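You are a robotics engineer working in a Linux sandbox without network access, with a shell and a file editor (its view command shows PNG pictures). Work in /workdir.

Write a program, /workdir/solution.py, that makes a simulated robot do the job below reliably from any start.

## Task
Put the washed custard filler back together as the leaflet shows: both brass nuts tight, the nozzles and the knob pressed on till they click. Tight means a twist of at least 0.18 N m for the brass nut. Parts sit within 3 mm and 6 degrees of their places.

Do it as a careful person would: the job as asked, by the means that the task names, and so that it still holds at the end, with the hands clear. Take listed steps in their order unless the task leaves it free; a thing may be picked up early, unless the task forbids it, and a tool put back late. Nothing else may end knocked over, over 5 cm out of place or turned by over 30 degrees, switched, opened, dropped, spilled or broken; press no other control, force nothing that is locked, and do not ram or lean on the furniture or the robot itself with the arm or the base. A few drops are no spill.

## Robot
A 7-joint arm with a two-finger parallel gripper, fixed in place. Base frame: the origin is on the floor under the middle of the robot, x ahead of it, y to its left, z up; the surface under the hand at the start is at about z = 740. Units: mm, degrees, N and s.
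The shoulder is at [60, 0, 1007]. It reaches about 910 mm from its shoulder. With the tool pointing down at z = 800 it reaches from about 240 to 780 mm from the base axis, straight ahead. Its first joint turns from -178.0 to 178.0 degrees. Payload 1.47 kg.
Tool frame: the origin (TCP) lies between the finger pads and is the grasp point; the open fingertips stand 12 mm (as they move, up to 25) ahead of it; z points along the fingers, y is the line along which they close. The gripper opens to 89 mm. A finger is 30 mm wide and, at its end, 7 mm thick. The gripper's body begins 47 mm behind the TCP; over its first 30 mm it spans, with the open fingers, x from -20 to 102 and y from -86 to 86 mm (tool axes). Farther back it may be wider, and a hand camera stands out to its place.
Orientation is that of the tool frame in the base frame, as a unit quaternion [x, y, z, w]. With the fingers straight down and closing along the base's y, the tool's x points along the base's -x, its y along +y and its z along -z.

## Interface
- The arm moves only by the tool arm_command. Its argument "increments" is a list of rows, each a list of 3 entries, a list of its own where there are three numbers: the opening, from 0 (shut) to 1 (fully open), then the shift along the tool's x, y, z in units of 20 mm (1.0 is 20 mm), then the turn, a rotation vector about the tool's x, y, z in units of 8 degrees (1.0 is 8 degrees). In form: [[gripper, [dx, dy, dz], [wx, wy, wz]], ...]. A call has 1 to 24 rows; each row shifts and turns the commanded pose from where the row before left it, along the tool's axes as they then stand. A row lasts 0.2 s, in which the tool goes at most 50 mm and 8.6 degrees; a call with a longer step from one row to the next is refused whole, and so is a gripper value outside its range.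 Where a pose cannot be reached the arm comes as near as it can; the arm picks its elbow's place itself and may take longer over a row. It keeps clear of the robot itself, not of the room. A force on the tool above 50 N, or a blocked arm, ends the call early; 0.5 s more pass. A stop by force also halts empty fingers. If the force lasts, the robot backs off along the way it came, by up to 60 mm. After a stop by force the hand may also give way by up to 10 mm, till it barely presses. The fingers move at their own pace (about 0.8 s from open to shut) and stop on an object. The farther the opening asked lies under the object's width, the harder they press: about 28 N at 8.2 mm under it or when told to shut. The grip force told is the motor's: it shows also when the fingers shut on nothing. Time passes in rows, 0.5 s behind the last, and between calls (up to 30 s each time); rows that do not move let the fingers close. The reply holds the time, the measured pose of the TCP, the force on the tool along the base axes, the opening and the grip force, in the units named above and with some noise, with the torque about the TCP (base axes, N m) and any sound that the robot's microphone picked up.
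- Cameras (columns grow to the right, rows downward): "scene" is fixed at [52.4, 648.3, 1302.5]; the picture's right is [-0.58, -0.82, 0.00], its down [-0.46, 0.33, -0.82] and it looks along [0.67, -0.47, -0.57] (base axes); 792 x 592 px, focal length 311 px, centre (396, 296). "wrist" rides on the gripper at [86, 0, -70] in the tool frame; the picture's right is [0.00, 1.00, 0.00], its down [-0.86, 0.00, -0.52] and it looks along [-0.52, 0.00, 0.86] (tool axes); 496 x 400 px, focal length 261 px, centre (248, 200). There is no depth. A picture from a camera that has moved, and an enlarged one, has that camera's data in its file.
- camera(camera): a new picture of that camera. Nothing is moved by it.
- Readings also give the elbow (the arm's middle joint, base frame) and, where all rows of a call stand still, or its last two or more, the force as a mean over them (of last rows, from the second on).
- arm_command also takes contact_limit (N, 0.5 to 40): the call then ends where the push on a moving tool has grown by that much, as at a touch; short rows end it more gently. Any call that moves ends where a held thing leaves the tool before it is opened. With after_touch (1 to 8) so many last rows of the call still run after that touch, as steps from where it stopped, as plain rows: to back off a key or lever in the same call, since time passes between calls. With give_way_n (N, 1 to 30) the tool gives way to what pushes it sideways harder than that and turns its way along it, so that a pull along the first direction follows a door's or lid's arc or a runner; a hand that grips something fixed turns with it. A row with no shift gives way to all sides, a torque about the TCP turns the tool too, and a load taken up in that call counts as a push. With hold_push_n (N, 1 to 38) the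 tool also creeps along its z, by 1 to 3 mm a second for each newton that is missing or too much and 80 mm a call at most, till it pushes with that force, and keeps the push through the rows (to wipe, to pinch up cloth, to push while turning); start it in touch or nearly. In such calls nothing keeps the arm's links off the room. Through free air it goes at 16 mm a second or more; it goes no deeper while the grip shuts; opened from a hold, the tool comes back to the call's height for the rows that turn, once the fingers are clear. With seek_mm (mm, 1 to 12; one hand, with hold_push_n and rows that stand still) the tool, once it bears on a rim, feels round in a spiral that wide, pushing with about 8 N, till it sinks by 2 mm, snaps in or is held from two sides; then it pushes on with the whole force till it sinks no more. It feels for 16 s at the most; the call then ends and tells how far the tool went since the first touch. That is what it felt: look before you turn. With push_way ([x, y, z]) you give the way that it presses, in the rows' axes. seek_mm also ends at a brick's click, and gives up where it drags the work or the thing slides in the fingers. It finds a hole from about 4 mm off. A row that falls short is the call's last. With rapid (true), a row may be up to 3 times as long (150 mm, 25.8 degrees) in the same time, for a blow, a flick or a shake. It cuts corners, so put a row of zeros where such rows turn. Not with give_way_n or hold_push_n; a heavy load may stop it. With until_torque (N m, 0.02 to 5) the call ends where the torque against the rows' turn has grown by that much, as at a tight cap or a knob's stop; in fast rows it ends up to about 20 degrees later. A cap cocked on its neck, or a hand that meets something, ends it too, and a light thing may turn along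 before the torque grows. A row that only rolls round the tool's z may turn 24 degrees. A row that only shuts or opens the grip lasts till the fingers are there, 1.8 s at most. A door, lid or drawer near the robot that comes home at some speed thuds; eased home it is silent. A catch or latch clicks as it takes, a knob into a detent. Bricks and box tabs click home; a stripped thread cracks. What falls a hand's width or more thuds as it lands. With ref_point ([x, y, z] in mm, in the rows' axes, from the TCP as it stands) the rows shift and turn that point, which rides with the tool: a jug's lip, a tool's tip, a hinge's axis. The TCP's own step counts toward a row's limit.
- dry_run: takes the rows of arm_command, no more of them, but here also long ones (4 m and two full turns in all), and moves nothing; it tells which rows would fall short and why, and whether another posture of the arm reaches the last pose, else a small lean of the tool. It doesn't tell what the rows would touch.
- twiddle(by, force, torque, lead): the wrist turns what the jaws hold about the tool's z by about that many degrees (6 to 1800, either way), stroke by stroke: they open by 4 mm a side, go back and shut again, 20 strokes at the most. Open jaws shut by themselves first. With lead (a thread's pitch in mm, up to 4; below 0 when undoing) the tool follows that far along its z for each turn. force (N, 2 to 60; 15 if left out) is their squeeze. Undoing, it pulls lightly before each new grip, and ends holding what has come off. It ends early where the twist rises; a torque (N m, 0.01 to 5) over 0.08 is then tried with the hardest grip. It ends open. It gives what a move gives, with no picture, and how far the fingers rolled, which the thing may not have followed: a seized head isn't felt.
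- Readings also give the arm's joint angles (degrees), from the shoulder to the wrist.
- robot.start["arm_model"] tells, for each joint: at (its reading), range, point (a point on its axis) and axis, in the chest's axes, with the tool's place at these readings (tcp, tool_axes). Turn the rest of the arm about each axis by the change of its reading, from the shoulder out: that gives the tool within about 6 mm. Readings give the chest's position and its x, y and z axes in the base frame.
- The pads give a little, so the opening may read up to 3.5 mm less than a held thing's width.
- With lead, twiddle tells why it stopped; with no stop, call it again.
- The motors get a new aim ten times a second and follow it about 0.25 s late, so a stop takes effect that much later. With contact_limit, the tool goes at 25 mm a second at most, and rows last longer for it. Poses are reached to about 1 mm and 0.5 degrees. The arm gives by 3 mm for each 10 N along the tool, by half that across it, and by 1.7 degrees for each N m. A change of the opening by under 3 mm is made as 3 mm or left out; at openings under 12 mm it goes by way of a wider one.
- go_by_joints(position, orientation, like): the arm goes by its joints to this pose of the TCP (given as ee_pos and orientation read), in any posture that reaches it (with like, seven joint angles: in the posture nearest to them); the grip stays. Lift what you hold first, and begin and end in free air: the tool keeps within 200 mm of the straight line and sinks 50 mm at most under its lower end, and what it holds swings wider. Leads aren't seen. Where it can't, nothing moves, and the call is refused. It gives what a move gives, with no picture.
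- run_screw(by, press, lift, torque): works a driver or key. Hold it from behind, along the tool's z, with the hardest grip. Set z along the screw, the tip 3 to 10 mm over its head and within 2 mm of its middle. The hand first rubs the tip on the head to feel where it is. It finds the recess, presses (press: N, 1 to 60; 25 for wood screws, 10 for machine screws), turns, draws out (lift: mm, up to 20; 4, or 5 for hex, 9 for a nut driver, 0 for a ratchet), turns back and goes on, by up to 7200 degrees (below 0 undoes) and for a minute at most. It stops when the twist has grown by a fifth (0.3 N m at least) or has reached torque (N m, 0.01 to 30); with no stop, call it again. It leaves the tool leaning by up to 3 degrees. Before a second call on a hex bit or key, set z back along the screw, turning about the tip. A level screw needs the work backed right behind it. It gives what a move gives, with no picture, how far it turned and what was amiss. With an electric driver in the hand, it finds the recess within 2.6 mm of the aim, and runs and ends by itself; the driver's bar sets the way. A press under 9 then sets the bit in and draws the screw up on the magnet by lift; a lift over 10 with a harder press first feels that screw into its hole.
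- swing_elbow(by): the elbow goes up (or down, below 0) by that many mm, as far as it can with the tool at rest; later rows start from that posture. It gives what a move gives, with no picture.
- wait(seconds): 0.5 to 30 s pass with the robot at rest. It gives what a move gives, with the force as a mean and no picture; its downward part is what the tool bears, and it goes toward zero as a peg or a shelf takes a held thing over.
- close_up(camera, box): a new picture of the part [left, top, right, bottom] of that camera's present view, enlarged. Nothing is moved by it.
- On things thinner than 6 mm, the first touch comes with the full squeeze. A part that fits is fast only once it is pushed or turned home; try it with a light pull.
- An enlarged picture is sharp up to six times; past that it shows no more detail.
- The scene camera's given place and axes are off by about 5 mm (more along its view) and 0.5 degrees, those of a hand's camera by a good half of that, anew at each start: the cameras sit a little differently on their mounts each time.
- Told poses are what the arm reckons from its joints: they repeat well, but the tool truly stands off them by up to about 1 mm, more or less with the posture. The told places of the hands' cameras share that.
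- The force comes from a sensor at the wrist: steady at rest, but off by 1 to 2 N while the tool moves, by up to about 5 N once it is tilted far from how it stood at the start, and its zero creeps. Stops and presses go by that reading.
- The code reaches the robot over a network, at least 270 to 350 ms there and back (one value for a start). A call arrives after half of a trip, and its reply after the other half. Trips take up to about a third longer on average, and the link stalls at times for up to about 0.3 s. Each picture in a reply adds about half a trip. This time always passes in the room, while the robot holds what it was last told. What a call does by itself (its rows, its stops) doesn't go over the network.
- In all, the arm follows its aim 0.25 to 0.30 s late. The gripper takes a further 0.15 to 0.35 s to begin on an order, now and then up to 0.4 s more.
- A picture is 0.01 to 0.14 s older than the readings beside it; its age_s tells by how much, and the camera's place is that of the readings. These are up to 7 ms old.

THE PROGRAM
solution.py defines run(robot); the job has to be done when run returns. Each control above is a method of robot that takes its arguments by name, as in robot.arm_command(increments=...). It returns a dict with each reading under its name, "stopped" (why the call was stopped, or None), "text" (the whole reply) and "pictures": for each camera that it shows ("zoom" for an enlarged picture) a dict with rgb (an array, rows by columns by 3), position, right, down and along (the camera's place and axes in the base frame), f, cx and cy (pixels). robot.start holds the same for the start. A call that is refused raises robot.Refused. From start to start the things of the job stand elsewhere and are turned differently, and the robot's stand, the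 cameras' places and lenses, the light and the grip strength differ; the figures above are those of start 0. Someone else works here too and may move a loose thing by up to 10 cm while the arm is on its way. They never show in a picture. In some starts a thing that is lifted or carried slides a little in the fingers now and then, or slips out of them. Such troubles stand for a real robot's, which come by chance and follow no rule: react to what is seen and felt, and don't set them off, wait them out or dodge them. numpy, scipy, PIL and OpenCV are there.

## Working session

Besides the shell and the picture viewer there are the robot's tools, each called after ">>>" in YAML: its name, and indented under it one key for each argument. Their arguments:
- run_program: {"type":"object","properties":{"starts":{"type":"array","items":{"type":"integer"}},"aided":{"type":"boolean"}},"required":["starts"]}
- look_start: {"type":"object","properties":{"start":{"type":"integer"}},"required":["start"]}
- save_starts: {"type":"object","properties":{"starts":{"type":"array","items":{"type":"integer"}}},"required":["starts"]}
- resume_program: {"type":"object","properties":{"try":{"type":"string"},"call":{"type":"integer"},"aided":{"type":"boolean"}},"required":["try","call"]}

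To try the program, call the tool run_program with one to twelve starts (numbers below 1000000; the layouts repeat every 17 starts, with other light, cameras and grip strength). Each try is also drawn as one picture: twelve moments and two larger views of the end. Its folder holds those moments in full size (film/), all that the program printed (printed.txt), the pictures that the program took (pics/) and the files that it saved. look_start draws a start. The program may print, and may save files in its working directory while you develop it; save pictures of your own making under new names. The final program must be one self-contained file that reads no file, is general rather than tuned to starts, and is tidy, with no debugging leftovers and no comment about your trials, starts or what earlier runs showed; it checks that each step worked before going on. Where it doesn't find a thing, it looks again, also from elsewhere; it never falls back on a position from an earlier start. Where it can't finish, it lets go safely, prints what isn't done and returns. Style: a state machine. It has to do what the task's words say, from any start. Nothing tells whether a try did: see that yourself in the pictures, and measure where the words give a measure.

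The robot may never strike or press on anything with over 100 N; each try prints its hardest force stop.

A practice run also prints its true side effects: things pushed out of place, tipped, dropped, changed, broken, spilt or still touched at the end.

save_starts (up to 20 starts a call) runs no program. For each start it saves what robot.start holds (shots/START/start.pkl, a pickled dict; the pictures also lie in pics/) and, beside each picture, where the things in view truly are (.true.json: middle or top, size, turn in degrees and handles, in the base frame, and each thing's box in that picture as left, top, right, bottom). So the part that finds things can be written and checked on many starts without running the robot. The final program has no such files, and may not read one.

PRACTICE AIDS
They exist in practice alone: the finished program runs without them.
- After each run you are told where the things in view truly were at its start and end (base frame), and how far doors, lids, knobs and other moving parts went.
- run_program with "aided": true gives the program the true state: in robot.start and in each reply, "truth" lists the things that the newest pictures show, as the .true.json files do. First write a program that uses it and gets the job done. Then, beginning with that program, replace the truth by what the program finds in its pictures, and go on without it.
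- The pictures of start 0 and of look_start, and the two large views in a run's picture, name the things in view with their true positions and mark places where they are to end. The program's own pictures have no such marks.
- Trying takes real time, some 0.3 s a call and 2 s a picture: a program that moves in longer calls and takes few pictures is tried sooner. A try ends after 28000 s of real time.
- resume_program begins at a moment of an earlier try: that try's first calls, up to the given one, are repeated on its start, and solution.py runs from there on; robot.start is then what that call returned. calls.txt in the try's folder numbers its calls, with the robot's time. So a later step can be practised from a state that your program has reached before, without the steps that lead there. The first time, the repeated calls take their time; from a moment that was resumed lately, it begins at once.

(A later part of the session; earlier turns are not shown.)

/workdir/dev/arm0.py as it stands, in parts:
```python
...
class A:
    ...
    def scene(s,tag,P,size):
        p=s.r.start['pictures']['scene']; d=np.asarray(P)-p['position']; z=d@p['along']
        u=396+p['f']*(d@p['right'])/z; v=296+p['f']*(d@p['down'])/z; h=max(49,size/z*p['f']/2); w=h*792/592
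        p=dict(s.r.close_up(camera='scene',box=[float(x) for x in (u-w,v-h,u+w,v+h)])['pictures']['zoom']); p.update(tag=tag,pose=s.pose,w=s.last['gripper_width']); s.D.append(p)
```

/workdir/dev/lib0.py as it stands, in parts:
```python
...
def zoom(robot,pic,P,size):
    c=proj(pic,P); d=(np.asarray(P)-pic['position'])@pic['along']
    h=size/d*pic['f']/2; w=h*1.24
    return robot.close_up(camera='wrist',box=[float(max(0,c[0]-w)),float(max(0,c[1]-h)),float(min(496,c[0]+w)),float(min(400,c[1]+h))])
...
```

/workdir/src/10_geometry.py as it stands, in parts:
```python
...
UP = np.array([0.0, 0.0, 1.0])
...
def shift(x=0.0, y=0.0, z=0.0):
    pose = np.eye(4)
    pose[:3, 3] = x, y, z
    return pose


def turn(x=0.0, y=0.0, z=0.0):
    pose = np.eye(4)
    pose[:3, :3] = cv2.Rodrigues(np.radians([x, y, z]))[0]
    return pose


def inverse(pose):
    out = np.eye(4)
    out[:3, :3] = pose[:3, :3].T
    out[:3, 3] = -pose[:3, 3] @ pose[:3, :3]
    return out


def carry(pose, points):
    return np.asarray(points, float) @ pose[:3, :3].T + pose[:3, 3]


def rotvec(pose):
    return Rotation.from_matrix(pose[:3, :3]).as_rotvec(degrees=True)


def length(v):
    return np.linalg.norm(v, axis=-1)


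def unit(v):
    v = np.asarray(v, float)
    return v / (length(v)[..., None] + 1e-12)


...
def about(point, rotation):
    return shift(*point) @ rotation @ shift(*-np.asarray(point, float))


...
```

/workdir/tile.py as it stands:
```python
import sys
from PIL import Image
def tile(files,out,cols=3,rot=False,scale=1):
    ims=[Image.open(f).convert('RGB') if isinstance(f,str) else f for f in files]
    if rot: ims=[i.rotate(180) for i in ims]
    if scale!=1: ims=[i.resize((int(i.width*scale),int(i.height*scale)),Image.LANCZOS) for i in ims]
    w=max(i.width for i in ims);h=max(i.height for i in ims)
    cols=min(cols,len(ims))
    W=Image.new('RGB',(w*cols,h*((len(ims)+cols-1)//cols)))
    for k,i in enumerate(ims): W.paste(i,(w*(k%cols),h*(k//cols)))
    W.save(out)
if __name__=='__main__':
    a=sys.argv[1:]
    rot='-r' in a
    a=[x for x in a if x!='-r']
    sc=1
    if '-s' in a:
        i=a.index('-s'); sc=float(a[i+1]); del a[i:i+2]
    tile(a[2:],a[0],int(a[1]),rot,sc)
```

View /workdir/pics/a.png

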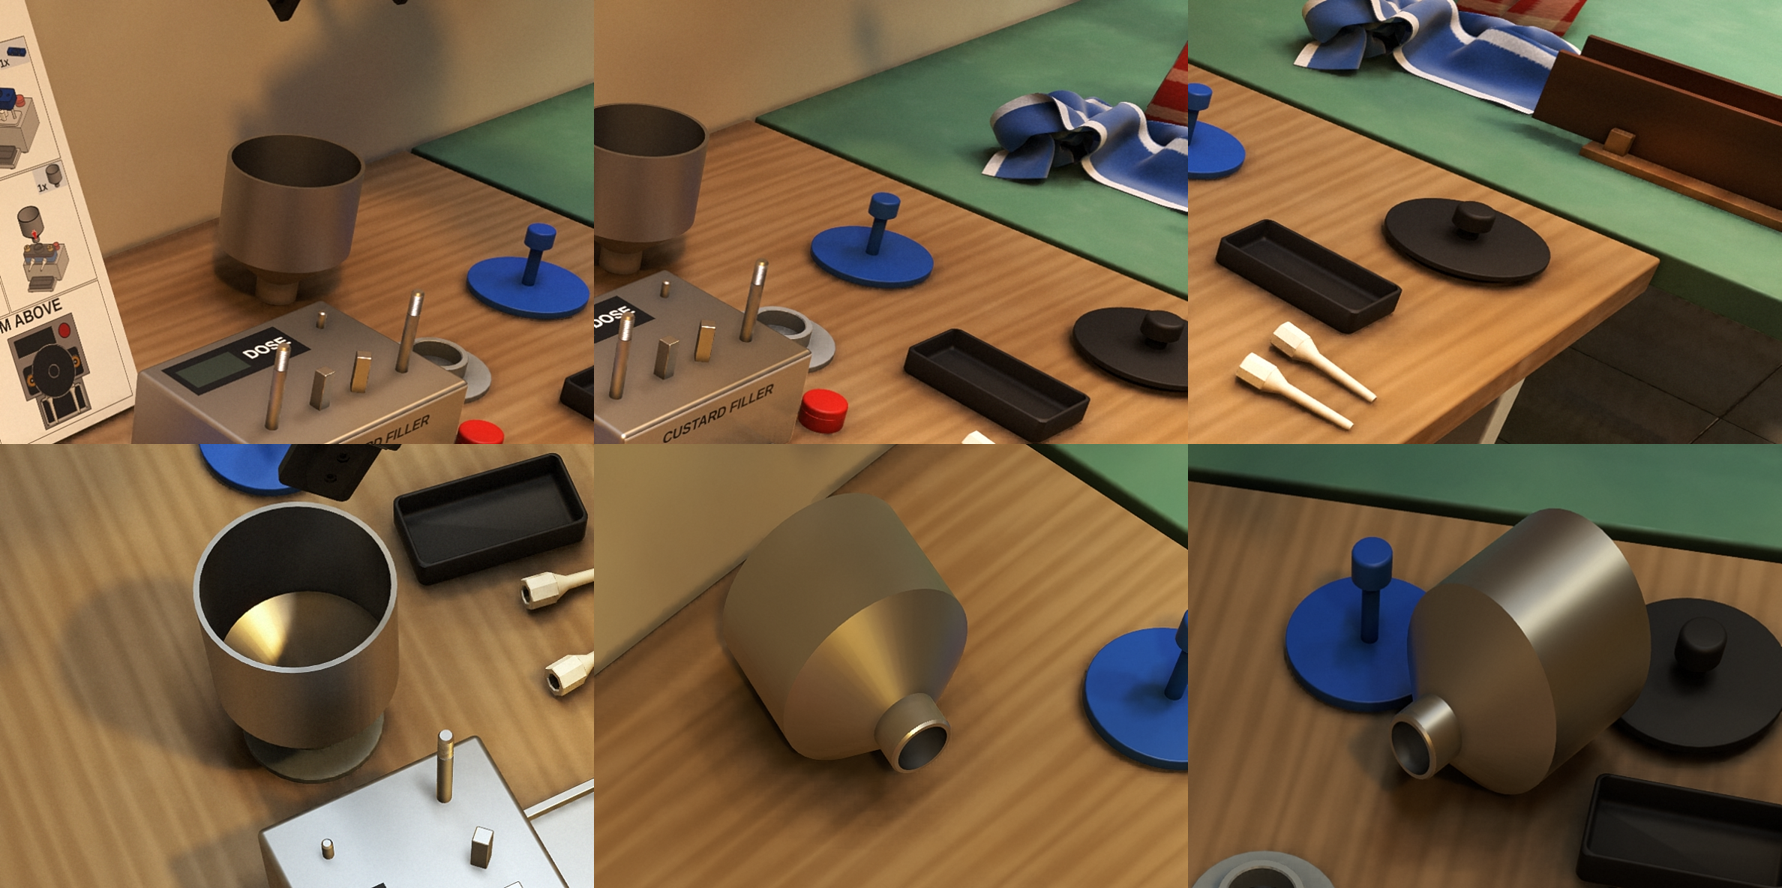

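View /workdir/pics/b.png

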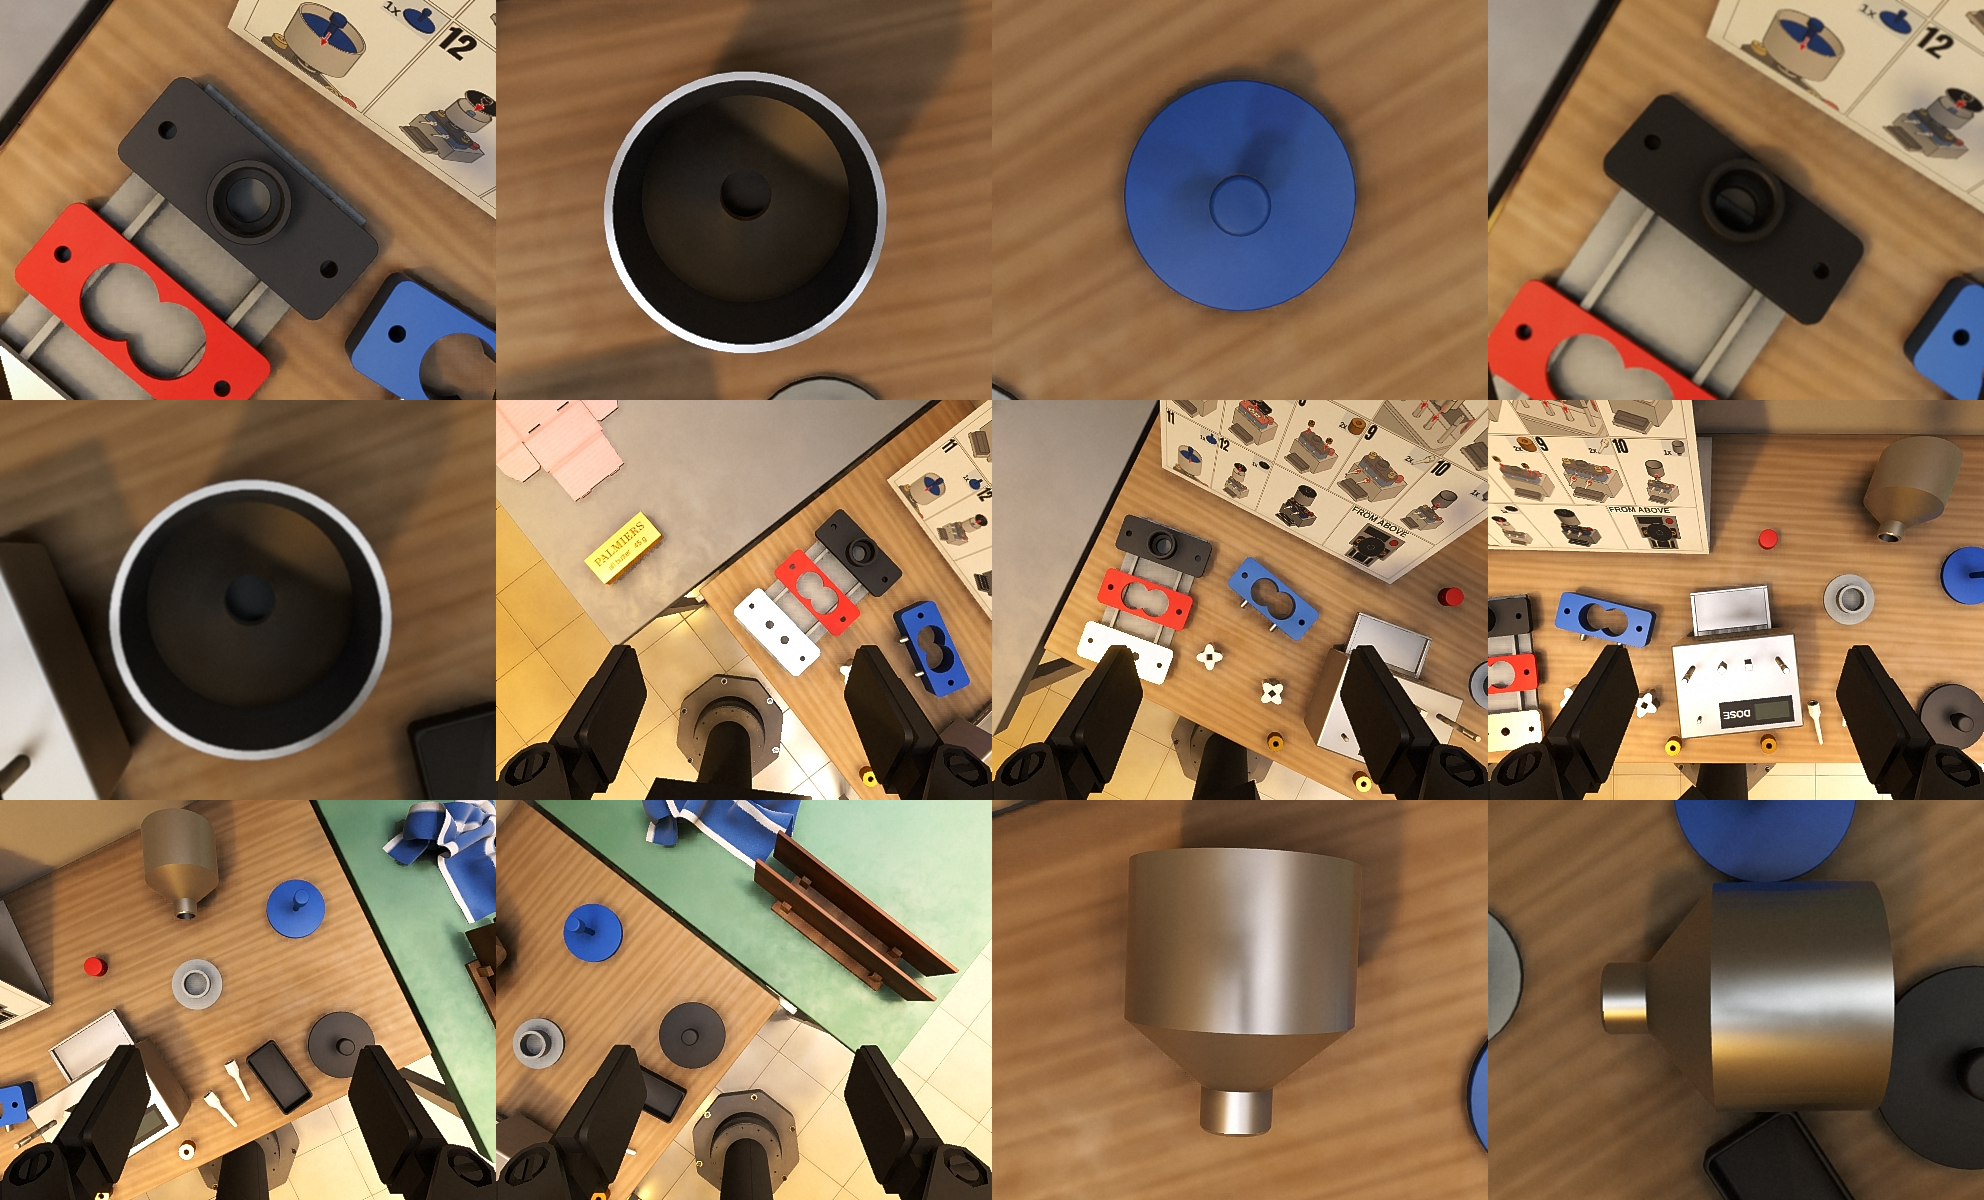

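```bash
cd /workdir; cat > dev/rect.py <<'E'
exec(open('/workdir/src/10_geometry.py').read())
import pickle, json, sys
sys.path.insert(0,'/workdir')
from PIL import Image
from tile import tile
def loadpic(f):
    p=json.load(open(f.replace('.png','.json'))); p={k:np.array(v) for k,v in p.items()}; p['rgb']=np.array(Image.open(f).convert('RGB')); return p
def rect(p,T,hx,hy,res,grid=10,gamma=1):
    X,Y=np.meshgrid(np.arange(-hx,hx+1e-6,res),np.arange(hy,-hy-1e-6,-res))
    d=carry(T,np.stack([X,Y,0*X],-1))-p['position']; z=d@p['along']
    im=cv2.remap(p['rgb'],(p['cx']-.5+p['f']*(d@p['right'])/z).astype('f4'),(p['cy']-.5+p['f']*(d@p['down'])/z).astype('f4'),cv2.INTER_CUBIC)
    im=(255*(im/255.)**gamma).astype('u1')
    for gx in range(-(hx//grid)*grid,hx+1,grid):
        cv2.putText(im,str(gx),(int((gx+hx)/res)-8,12),0,0.35,(0,255,255))
        for gy in range(-(hy//grid)*grid,hy+1,grid):
            cv2.drawMarker(im,(int(round((gx+hx)/res)),int(round((hy-gy)/res))),(0,255,0),0,4)
            cv2.putText(im,str(gy),(0,int((hy-gy)/res)+4),0,0.35,(0,255,255))
    return Image.fromarray(im)
E
python3 -c "
exec(open('dev/rect.py').read())
import glob
Z=[loadpic(f) for f in sorted(glob.glob('runs/003_start0/pics/*zoom.png'))][13:]
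B=shift(501,19,740)@turn(z=-92)
tile([rect(Z[0],B@shift(z=80),100,110,0.3),rect(Z[1],B@shift(z=80),100,110,0.3),rect(Z[0],B@shift(z=14),100,110,0.3),rect(Z[1],B@shift(z=14),100,110,0.3),rect(Z[1],B@shift(z=80)@turn(x=90),80,80,0.24),rect(Z[1],B@shift(y=-100)@turn(x=90),80,80,0.24)],'pics/a.png',3)
"
```

```text
(no output)
```

View /workdir/pics/a.png

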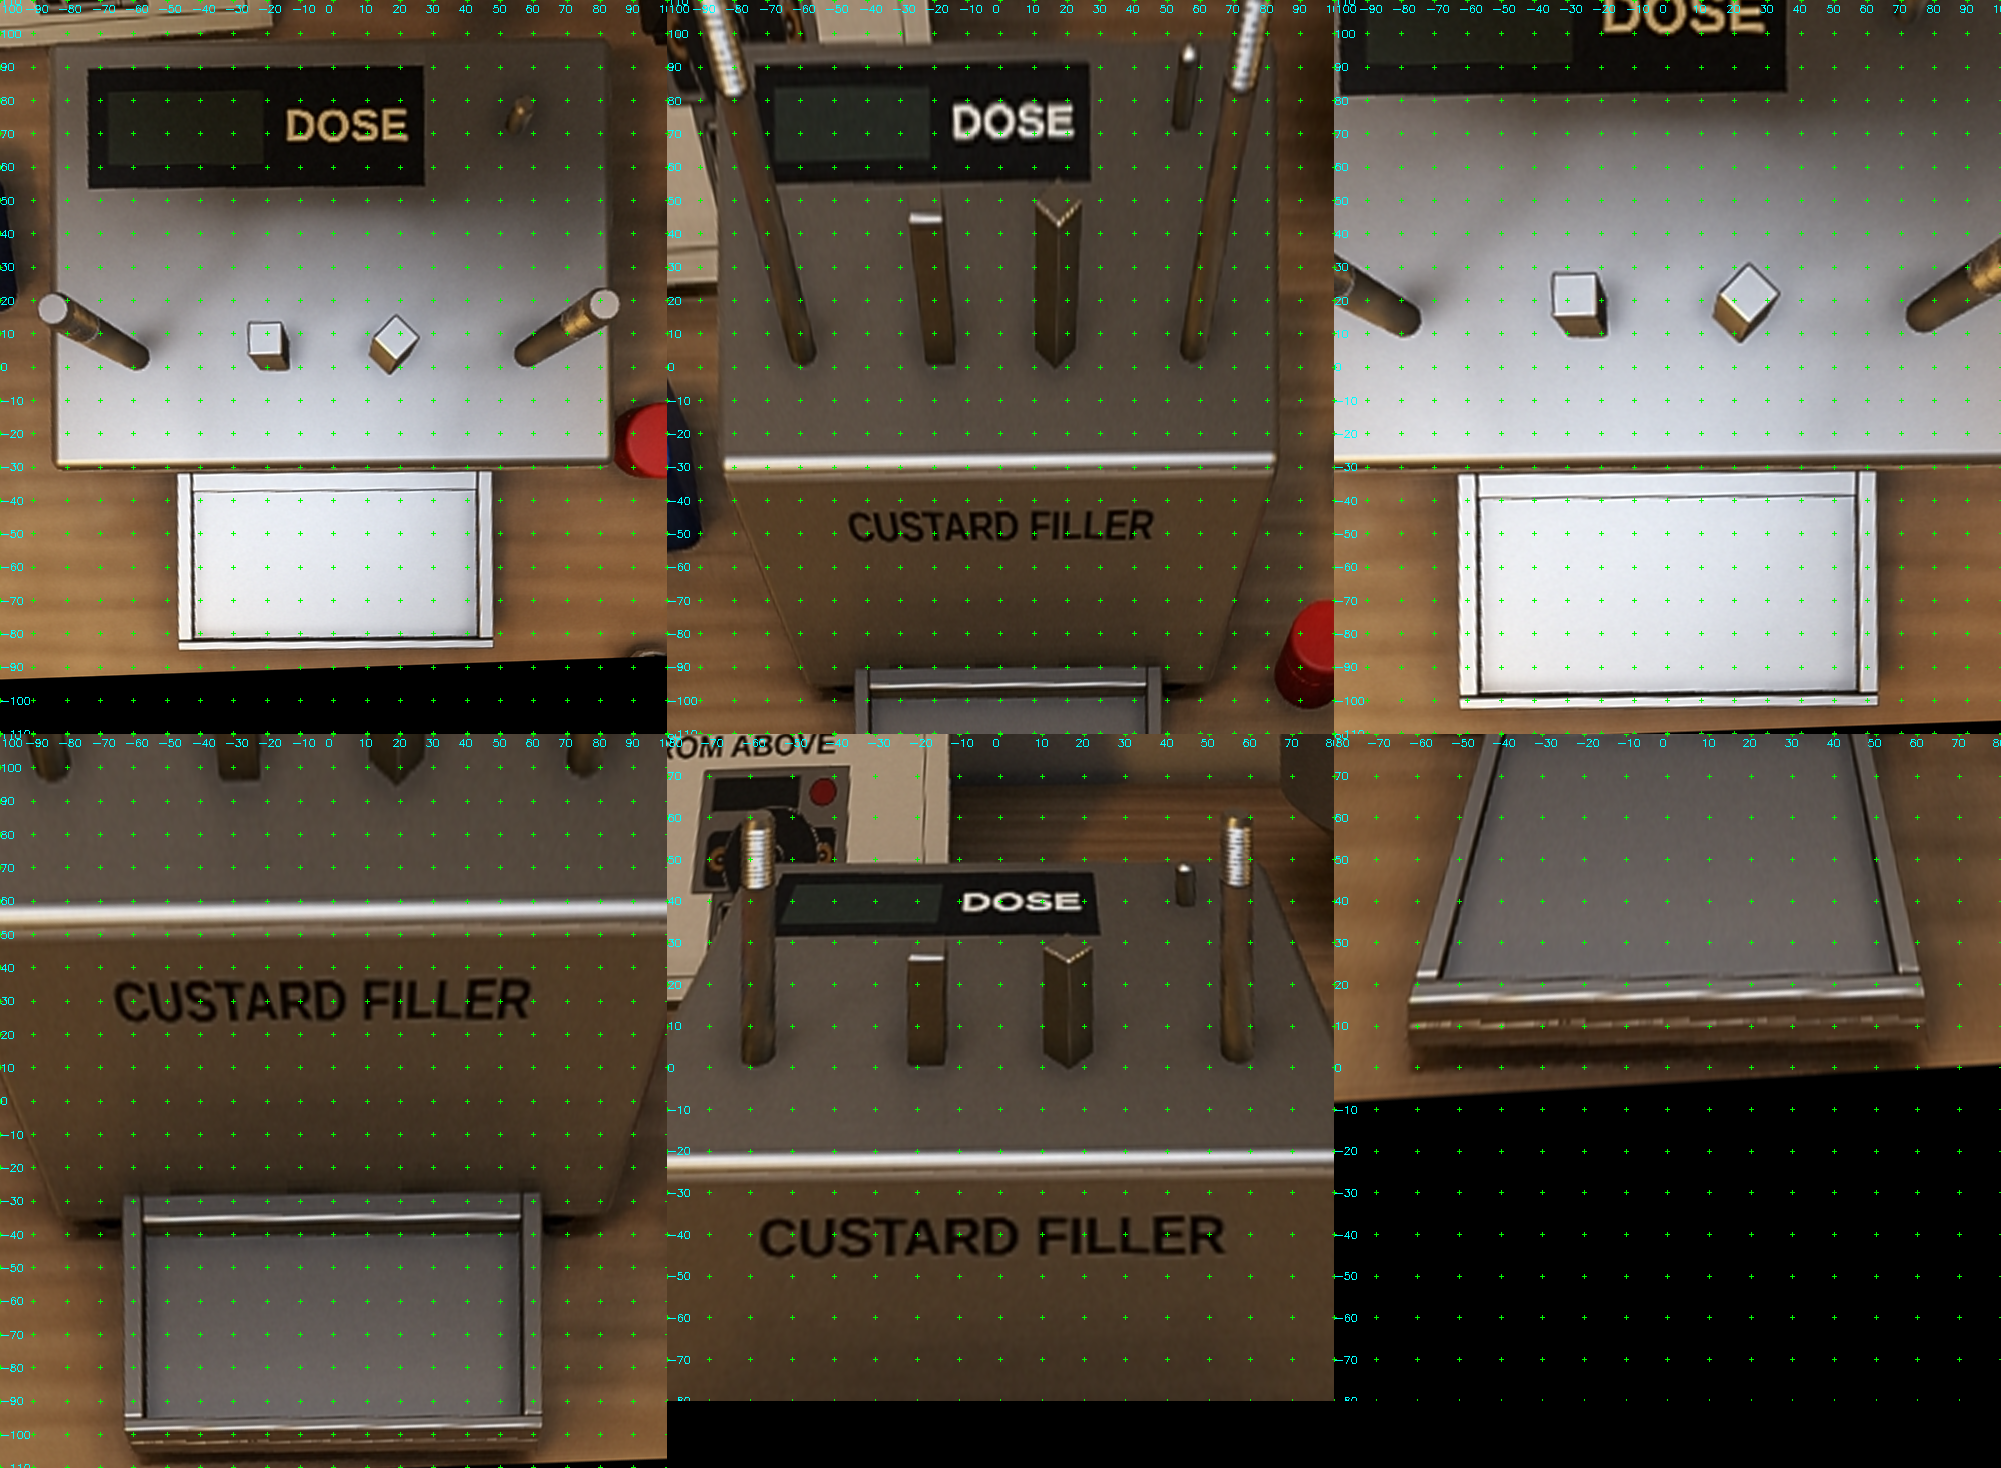

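```bash
cd /workdir; cat > src/20_solids.py <<'E'

# ---------------------------------------------------------------- solid models

def arc(radius, x=0.0, y=0.0, start=0.0, end=360.0, steps=48):
    angles = np.radians(np.linspace(start, end, steps, endpoint=abs(end - start) < 360))
    return np.stack([x + radius * np.cos(angles), y + radius * np.sin(angles)], axis=1)


def rectangle(x0, x1, y0, y1, corner=0.0, steps=7):
    corners = np.array([(x1, y1), (x0, y1), (x0, y0), (x1, y0)], float)
    if not corner:
        return corners
    centres = corners - corner * np.array([(1, 1), (-1, 1), (-1, -1), (1, -1)])
    return np.vstack([arc(corner, *c, 90 * i, 90 * i + 90, steps) for i, c in enumerate(centres)])


def side_normals(loop):
    sides = np.roll(loop, -1, axis=0) - loop
    return unit(np.stack([sides[:, 1], -sides[:, 0]], axis=1))


def walk(loop, spacing):
    """Evenly spaced points round a closed outline, with the outward normals."""
    sides = np.roll(loop, -1, axis=0) - loop
    ends = np.cumsum(length(sides))
    at = fractions(ends[-1], spacing, 12) * ends[-1]
    side = np.searchsorted(ends, at)
    return loop[side] + sides[side] + unit(sides[side]) * (at - ends[side])[:, None], side_normals(loop)[side]


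def fractions(span, spacing, least=1):
    count = max(least, int(round(span / spacing)))
    return (np.arange(count) + 0.5) / count


def with_z(xy, z):
    xy = np.atleast_2d(xy)
    return np.column_stack([xy, np.broadcast_to(z, len(xy))])


def edge_rows(points, tangents, normals_a, normals_b):
    return np.stack(np.broadcast_arrays(points, tangents, normals_a, normals_b), axis=1)


class Section:
    """Signed distance to a flat figure whose outline runs anticlockwise and whose holes run clockwise."""
    CELL, BORDER = 0.25, 20.0

    def __init__(self, loops):
        self.origin = loops[0].min(axis=0) - self.BORDER
        self.cells = np.ceil((np.ptp(loops[0], axis=0) + 2 * self.BORDER) / self.CELL).astype(int)
        inside = np.zeros(self.cells[::-1], np.uint8)
        cv2.fillPoly(inside, [np.round((p - self.origin) / self.CELL).astype(np.int32) for p in loops], 1)
        outward, inward = (cv2.distanceTransform(m, cv2.DIST_L2, 5) for m in (1 - inside, inside))
        self.field = (outward - inward + inside) * self.CELL

    def distance(self, xy):
        cell = (xy - self.origin) / self.CELL
        within = np.clip(cell, 0, self.cells - 1)
        index = (within + 0.5).astype(int)
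        return self.field[index[..., 1], index[..., 0]] + length(cell - within) * self.CELL


class Prism:
    """A flat figure drawn out along z. An edge row holds a point, the tangent and both face normals."""

    def __init__(self, outline, z0, z1, holes=(), spacing=2.0):
        loops = [np.asarray(outline, float)] + [hole[::-1] for hole in holes]
        self.section = Section(loops)
        self.low, self.high = np.append(loops[0].min(axis=0), z0), np.append(loops[0].max(axis=0), z1)
        rows = []
        for loop in loops:
            points, normals = walk(loop, spacing)
            normals = with_z(normals, 0)
            rows += [edge_rows(with_z(points, z), np.cross(UP, normals), normals, cap)
                     for z, cap in ((z0, -UP), (z1, UP))]
            faces = with_z(side_normals(loop), 0)
            rows += [edge_rows(with_z(loop, z0 + (z1 - z0) * f), UP, faces, np.roll(faces, 1, axis=0))
                     for f in fractions(z1 - z0, spacing)]
        self.edges = np.concatenate(rows)

    def distance(self, points):
        height = np.maximum(self.low[2] - points[..., 2], points[..., 2] - self.high[2])
        return np.maximum(self.section.distance(points[..., :2]), height)


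class Turned:
    """A (radius, z) profile swept round a vertical axis, or round a rectangular core of half sizes `core`."""

    def __init__(self, profile, centre=(0, 0), core=(0, 0), spacing=2.0):
        profile = np.asarray(profile, float)
        self.centre, self.core = np.array(centre, float), np.array(core, float)
        self.section = Section([np.where(profile[:, :1] > 0, profile, profile - (5, 0))])
        self.low = np.append(self.centre - self.core - profile[:, 0].max(), profile[:, 1].min())
        self.high = np.append(self.centre + self.core + profile[:, 0].max(), profile[:, 1].max())
        slopes = side_normals(profile)
        spokes, before, after = (arc(1, start=a, end=a + 360, steps=72) for a in (2.5, 0, 5))
        rows = []
        for i, (radius, z) in enumerate(profile):
            step = profile[(i + 1) % len(profile)] - profile[i]
            if radius > 0:
                (x0, y0), (x1, y1) = self.centre - self.core - radius, self.centre + self.core + radius
                points, out = walk(rectangle(x0, x1, y0, y1, radius, 25), spacing)
                faces = [with_z(out * s[0], s[1]) for s in (slopes[i - 1], slopes[i])]
                rows.append(edge_rows(with_z(points, z), np.cross(UP, with_z(out, 0)), *faces))
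            if radius > 0 and abs(step[1]) > 0.9:
                for f in fractions(length(step), spacing):
                    r, h = profile[i] + f * step
                    points = with_z(self.centre + np.sign(spokes) * self.core + spokes * r, h)
                    faces = [with_z(out * slopes[i, 0], slopes[i, 1]) for out in (before, after)]
                    rows.append(edge_rows(points, unit(with_z(spokes * step[0], step[1])), *faces))
        self.edges = np.concatenate(rows)

    def distance(self, points):
        radius = length(np.maximum(np.abs(points[..., :2] - self.centre) - self.core, 0))
        return self.section.distance(np.stack([radius, points[..., 2]], axis=-1))


class Shape:
    """A rigid body made of prisms and turned solids."""

    def __init__(self, *solids):
        self.solids = solids
        self.low = np.min([s.low for s in solids], axis=0)
        self.high = np.max([s.high for s in solids], axis=0)
        self.middle = (self.low + self.high) / 2
        edges = np.concatenate([s.edges for s in solids])
        self.edges = edges[self.distance(edges[:, 0]) > -0.4]
        self.sharp = np.sum(self.edges[:, 2] * self.edges[:, 3], axis=1) < 0.85
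        points = self.edges[:, 0]
        self.radius = length(points - self.middle).max()
        self.skin = points[np.unique(np.round(points / 5), axis=0, return_index=True)[1]]

    def distance(self, points):
        return np.min([s.distance(points) for s in self.solids], axis=0)

    def hides(self, points, eye, margin=-0.2):
        """Which of the points this body hides from the eye (all in the body's frame)."""
        hidden = np.zeros(len(points), bool)
        reach = length(eye - points)
        rays = unit(eye - points) + 1e-9
        for solid in self.solids:
            a, b = (solid.low - margin - points) / rays, (solid.high + margin - points) / rays
            near = np.maximum(np.minimum(a, b).max(axis=1), 0.8)
            far = np.minimum(np.maximum(a, b).min(axis=1), reach)
            test = np.flatnonzero((near < far) & ~hidden)
            if len(test):
                span = (far - near)[test, None]
                along = near[test, None] + span * fractions(min(span.max(), 90), 1.5, 3)
                samples = points[test, None] + along[..., None] * rays[test, None]
                hidden[test] = solid.distance(samples).min(axis=1) < margin
        return hidden

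    def contours(self, eye):
        """The edge rows seen from the eye, and which of them are silhouettes."""
        facing = np.einsum("nk,nfk->nf", eye - self.edges[:, 0], self.edges[:, 2:]) > 0
        silhouette = facing[:, 0] != facing[:, 1]
        index = np.flatnonzero(silhouette | (self.sharp & facing[:, 0]))
        index = index[~self.hides(self.edges[index, 0], eye)]
        return self.edges[index], silhouette[index]

E
cat > src/40_fit.py <<'E'

# ---------------------------------------------------------------- pictures and model fitting

class View:
    """One picture with its camera pose and the things that block it, as (shape, pose) pairs."""

    def __init__(self, picture, correction=np.eye(4), screens=()):
        self.told = shift(*picture["position"])
        axes = np.column_stack([picture["right"], picture["down"], picture["along"]])
        self.told[:3, :3] = Rotation.from_matrix(axes).as_matrix()
        self.pose = self.told @ correction
        self.focal = float(picture["f"])
        self.centre = np.array([picture["cx"], picture["cy"]], float) - 0.5
        self.rgb = np.asarray(picture["rgb"], np.float32)
        self.size = np.array(self.rgb.shape[1::-1])
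        self.tone = 16 * np.sqrt(cv2.GaussianBlur(self.rgb, (0, 0), 0.8) + 12)
        self.screens = list(screens)

    @property
    def eye(self):
        return self.pose[:3, 3]

    def depth(self, points):
        return (points - self.eye) @ self.pose[:3, 2]

    def project(self, points):
        local = carry(inverse(self.pose), points)
        return self.centre + self.focal * local[..., :2] / np.maximum(local[..., 2:], 1.0)

    def on_level(self, pixels, height):
        rays = with_z((pixels - self.centre) / self.focal, 1) @ self.pose[:3, :3].T
        return self.eye + rays * (height - self.eye[2]) / np.minimum(rays[:, 2:], -1e-3)

    def contains(self, pixels, border=3):
        return np.all((pixels > border) & (pixels < self.size - 1 - border), axis=-1)

    def sees(self, points, others=()):
        free = self.contains(self.project(points)) & (self.depth(points) > 20)
        for blockers, margin in ((self.screens, 2.0), (others, 0.6)):
            for shape, pose in blockers:
                back = inverse(pose)
                free[free] = ~shape.hides(carry(back, points[free]), carry(back, self.eye), margin)
        return free


def sample(image, pixels):
    return cv2.remap(image, pixels.astype(np.float32), None, cv2.INTER_LINEAR, borderMode=cv2.BORDER_REPLICATE)


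class Trace:
    """The contours of a shape in one view, and the picture's edges that lie across them."""

    def __init__(self, view, shape, pose, others=()):
        edges, silhouette = shape.contours(carry(inverse(pose), view.eye))
        seen = view.sees(carry(pose, edges[:, 0]), others)
        self.view, self.edges, self.silhouette = view, edges[seen], silhouette[seen]
        self.share = seen.mean() if len(seen) else 0.0

    def place(self, pose):
        self.points = carry(pose, self.edges[:, 0])
        self.pixels = self.view.project(self.points)
        self.along = unit(self.view.project(carry(pose, self.edges[:, 0] + 0.1 * self.edges[:, 1])) - self.pixels)
        self.across = self.along[:, ::-1] * (1, -1)
        self.scale = self.view.focal / self.view.depth(self.points)

    def scan(self, pose, reach):
        """Find the edges within `reach` mm on either side of each contour point."""
        self.place(pose)
        half = int(np.clip(reach * np.median(self.scale), 3, 45)) + 2
        steps = np.arange(-half, half + 1.0)
        line = self.pixels[:, None] + steps[:, None] * self.across[:, None]
        left, middle, right = (sample(self.view.tone, line + k * self.along[:, None]) for k in (-1.5, 0, 1.5))
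        mean = (left + middle + right) / 3
        slope = length(mean[:, 2:] - mean[:, :-2]) / 2
        slant = length(right - left)[:, 2:-2] / 3
        a, b, c = slope[:, :-2], slope[:, 1:-1], slope[:, 2:]
        peak = (b >= a) & (b > c)
        self.offsets = steps[2:-2] + np.where(peak, (a - c) / np.minimum(2 * (a - 2 * b + c), -1e-6), 0)
        self.strength = peak * b ** 2 / (b ** 2 + 4.0 ** 2 + 4 * slant ** 2)
        self.merit = self.strength * (b / (b + 20))

    def match(self, pose, tolerance):
        """The offset (pixels) from each contour point to its best edge, and the weight of that match."""
        moved = np.sum((self.view.project(carry(pose, self.edges[:, 0])) - self.pixels) * self.across, axis=1)
        gaps = self.offsets - moved[:, None]
        closeness = np.exp(-0.5 * (gaps / np.maximum(tolerance * self.scale, 0.8)[:, None]) ** 2)
        best = np.arange(len(gaps)), np.argmax(self.merit * closeness, axis=1)
        return gaps[best], self.strength[best] * closeness[best]

    def jacobian(self, pivot):
        """Pixels across the contour for each mm of shift and each degree of turn about the pivot."""
        slope = np.sum(self.across * (self.pixels - self.view.centre), axis=1) / self.view.focal
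        push = with_z(self.across, -slope) @ self.view.pose[:3, :3].T * self.scale[:, None]
        return np.hstack([push, np.radians(np.cross(self.points - pivot, push))])


class Fit:
    """A shape's pose drawn onto the edges in some views.

    `spread` is how far the guess may be off: three shifts and three turns along the axes of `frame`.
    `score` is the share of the visible contours that found an edge."""

    def __init__(self, views, shape, guess, spread, reach=5.0, others=(), frame=np.eye(4)):
        self.pose, self.score, self.traces = guess, 0.0, []
        axes = np.kron(np.eye(2), frame[:3, :3])
        prior = axes @ np.diag(np.asarray(spread, float) ** -2) @ axes.T
        for tolerance in [t for t in (8, 5, 3, 2, 1.2, 0.7, 0.4, 0.25) if t <= 0.6 * reach]:
            if not self.traces or tolerance in (3, 0.7):
                traces = [Trace(view, shape, self.pose, others) for view in views]
                self.traces = [t for t in traces if len(t.edges) >= 12]
                if not self.traces:
                    return
            for trace in self.traces:
                trace.scan(self.pose, 2.5 * tolerance)
            for _ in range(5):
                self.improve(shape, guess, prior, tolerance)
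        self.score = float(np.mean(np.concatenate([t.match(self.pose, 0.4)[1] for t in self.traces])))

    def improve(self, shape, guess, prior, tolerance):
        pivot = carry(self.pose, shape.middle)
        strayed = np.append(pivot - carry(guess, shape.middle), rotvec(self.pose @ inverse(guess)))
        matrix, vector = prior.copy(), -prior @ strayed
        for trace in self.traces:
            gaps, weights = trace.match(self.pose, tolerance)
            rows = trace.jacobian(pivot)
            weights = weights / (2 * np.maximum(tolerance * trace.scale, 0.8)) ** 2
            matrix += rows.T @ (rows * weights[:, None])
            vector += rows.T @ (gaps * weights)
        step = np.linalg.solve(matrix, vector)
        self.pose = shift(*step[:3]) @ about(pivot, turn(*step[3:])) @ self.pose


def calibrate(views, shape, pose):
    """The hand camera's true place on its mount, from views of one upright thing at several rolls."""
    correction = np.eye(4)
    prior = np.diag(np.array([50, 50, 0.01, 0.01, 0.01, 20, 4, 4, 4, 0.4, 0.4, 0.4]) ** -2.0)
    matches = []
    for view in views:
        fit = Fit([view], shape, pose, (5, 5, 5, 0.5, 0.5, 3), reach=9)
        for trace in fit.traces:
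            trace.scan(fit.pose, 1.0)
            gaps, weights = trace.match(fit.pose, 0.3)
            matches.append((trace, trace.pixels + gaps[:, None] * trace.across, weights))
    for _ in range(4):
        matrix = prior.copy()
        vector = -prior @ np.concatenate([np.zeros(6), correction[:3, 3], rotvec(correction)])
        for trace, found, weights in matches:
            trace.place(pose)
            camera = -trace.jacobian(trace.view.eye) @ np.kron(np.eye(2), trace.view.pose[:3, :3])
            rows = np.hstack([trace.jacobian(pose[:3, 3]), camera])
            matrix += rows.T @ (rows * weights[:, None]) / 25
            vector += rows.T @ (np.sum((found - trace.pixels) * trace.across, axis=1) * weights) / 25
        step = np.linalg.solve(matrix, vector)
        pose = shift(*step[:3]) @ about(pose[:3, 3], turn(*step[3:6])) @ pose
        correction = correction @ shift(*step[6:9]) @ turn(*step[9:])
        for view in views:
            view.pose = view.told @ correction
    return correction, pose

E
cat > dev/meas.py <<'E'
exec(open('/workdir/dev/rect.py').read())
for f in ('20_solids','40_fit'): exec(open(f'/workdir/src/{f}.py').read())
import glob,time
def rod(r,z0,z1,c=0.0): return [(0,z0),(r,z0)]+([(r,z1-c),(r-c,z1)] if c else [(r,z1)])+[(0,z1)]
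def pebble(r,z0,z1,c): return np.vstack([[(0,z0)],arc(c,r-c,z0+c,-90,0,5),arc(c,r-c,z1-c,0,90,5),[(0,z1)]])
def tip(w): return np.sqrt(55**2-(w/2-8.94)**2)-29.74
FINGER=Shape(Prism([(0,0),(0,-45),(14,-45),(14,-18),(7,-18),(7,0)],-16,16,spacing=6),Prism([(0,-45),(0,-75),(45,-75),(22,-42)],-16,16,spacing=6))
def fingers(pose,w):
    return [(FINGER,pose@turn(z=a)@shift(w/2,0,tip(w))@turn(x=90)) for a in (90,-90)]
def mkview(d,corr=np.eye(4)): return View(d,corr,fingers(d['pose'],d['w']) if 'pose' in d else ())
def draw(view,shape,pose,sc=2,others=(),gamma=0.7,im=None):
    if im is None: im=cv2.resize((255*(view.rgb/255)**gamma).astype('u1'),None,fx=sc,fy=sc,interpolation=cv2.INTER_CUBIC)
    else: im=np.array(im)
    t=Trace(view,shape,pose,others)
    if len(t.edges):
        t.scan(pose,1); g,w=t.match(pose,0.4)
        for p,k in zip(t.pixels,w): cv2.circle(im,tuple(np.round(((p+.5)*sc-.5)*16).astype(int).tolist()),14,(0,255,0) if k>0.4 else (255,0,255),-1,cv2.LINE_AA,4)
    return Image.fromarray(im)
def tune(build,par,items,spread,names=None,rounds=(1.0,0.5,0.25),tol=0.3):
    """items: list of [views,pose]"""
    par=dict(par)
    for h in rounds:
        S=build(**par)
        for it in items: f=Fit(it[0],S,it[1],spread,reach=4); it[1]=f.pose
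        def val(p):
            S=build(**p); out=[]
            for views,pose in items:
                for v in views:
                    t=Trace(v,S,pose)
                    if len(t.edges)>5: t.scan(pose,1.5); out.append(t.match(pose,max(tol,h*0.6))[1])
            return np.concatenate(out).mean()
        for k in names or par:
            xs=par[k]+h*np.array([-1.5,-.75,0,.75,1.5]); ys=np.array([val({**par,k:x}) for x in xs])
            c=np.polyfit(xs,ys,2); par[k]=round(float(np.clip(-c[1]/2/c[0],xs[0],xs[-1]) if c[0]<0 else xs[ys.argmax()]),2)
        print(par,round(val(par),3),flush=True)
    return par
def base(sx=58,sr=4,sh=138,qx=17,qh=106,q=4.5,px=56,py=70,ph=92,pr=3,l0=-73,l1=28,m0=50,m1=86,y0=-35,y1=95,rim=17,ix=56,i0=-101,i1=-43,ox=62.5,o0=-105):
    return Shape(Turned(pebble(3,5,80,3),(0,(y0+y1)/2),(82,(y1-y0)/2-3),3),Prism(rectangle(l0,l1,m0,m1),78,80.1),
      *[Turned(rod(sr,80,sh,1),(s*sx,0)) for s in (-1,1)],Prism(arc(q*2**.5,-qx,0,45,405,4),80,qh),Prism(arc(q*2**.5,qx,0,0,360,4),80,qh),
      Turned(rod(pr,80,ph,.6),(px,py)),Prism(rectangle(-ox,ox,o0,y0),5,rim,[rectangle(-ix,ix,i0,i1)],3))
E
python3 -c "
exec(open('dev/meas.py').read())
D=[d for d in pickle.load(open('runs/004_start0/d.pkl','rb')) if d['tag']=='base']
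V=[mkview(d) for d in D]
t=time.time();S=base();print(time.time()-t)
B=shift(501,19,740)@turn(z=-92)@shift(y=5)
C,B=calibrate(V,S,B);print(time.time()-t,C[:3,3],rotvec(C),B[:3,3],rotvec(B))
Z=[mkview(loadpic(f),C) for f in sorted(glob.glob('runs/003_start0/pics/*zoom.png'))[13:15]]
items=[[V[i:i+2],B] for i in (0,2,4,8,10)]+[[[z],B] for z in Z]
import inspect
par={k:v.default for k,v in inspect.signature(base).parameters.items()}
par=tune(base,par,items,(1,1,1,.1,.1,.3),rounds=(0.8,0.4))
S=base(**par)
C,B=calibrate(V,S,B);print(time.time()-t,C[:3,3],rotvec(C),B[:3,3],rotvec(B))
for it in items:
    f=Fit(it[0],S,B,(1,1,1,.1,.1,.3)); print((f.pose[:3,3]-B[:3,3]).round(2),rotvec(f.pose@inverse(B)).round(2),f.score)
pickle.dump(C,open('dev/C0.pkl','wb'))
tile([draw(V[0],S,items[0][1]),draw(V[3],S,items[1][1]),draw(Z[0],S,items[5][1]),draw(Z[1],S,items[6][1])],'pics/a.png',2)
"
```

```text
0.03337359428405762
0.596519947052002 [-0.75073107 -1.66015444  1.37418672] [-0.29281168  0.03972938  0.15770613] [504.87616941  19.04195417 740.00013992] [ 3.69023438e-02 -3.09609586e-02 -9.16206135e+01]
{'sx': 58.09, 'sr': 3.85, 'sh': 138.22, 'qx': 17.05, 'qh': 105.84, 'q': 4.19, 'px': 54.8, 'py': 68.8, 'ph': 91.4, 'pr': 2.52, 'l0': -71.8, 'l1': 27.95, 'm0': 50.09, 'm1': 85.82, 'y0': -34.7, 'y1': 95.35, 'rim': 16.91, 'ix': 57.2, 'i0': -101.45, 'i1': -42.17, 'ox': 61.3, 'o0': -103.85} 0.666
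{'sx': 58.08, 'sr': 3.87, 'sh': 138.28, 'qx': 17.05, 'qh': 105.67, 'q': 4.18, 'px': 55.09, 'py': 68.2, 'ph': 91.2, 'pr': 2.83, 'l0': -71.97, 'l1': 27.92, 'm0': 50.16, 'm1': 85.81, 'y0': -34.51, 'y1': 95.45, 'rim': 16.66, 'ix': 57.02, 'i0': -101.53, 'i1': -42.77, 'ox': 61.89, 'o0': -104.11} 0.67
20.262751579284668 [-0.73087319 -1.49223585  1.20594121] [-0.27396915  0.04098456  0.12838695] [504.79902316  19.06686872 740.00026362] [ 7.20138514e-02 -5.29921454e-02 -9.16450873e+01]
[ 0.01  0.37 -0.28] [ 0.06 -0.15 -0.  ] 0.6709027770816266
[ 0.23 -0.27 -0.28] [ 0.01 -0.15  0.02] 0.707580548066313
[0.19 0.2  0.06] [ 0.06 -0.17  0.03] 0.7182075813312185
[ 0.21 -0.07  0.27] [ 0.04 -0.12  0.03] 0.7279942679800322
[-0.02 -0.27  0.34] [-0.05 -0.14 -0.07] 0.6955362012024251
[-0.27 -0.12 -0.2 ] [ 0.02 -0.13 -0.05] 0.6797795972447693
[ 0.21 -0.09  0.42] [-0.   -0.05 -0.15] 0.6075448927395926
```

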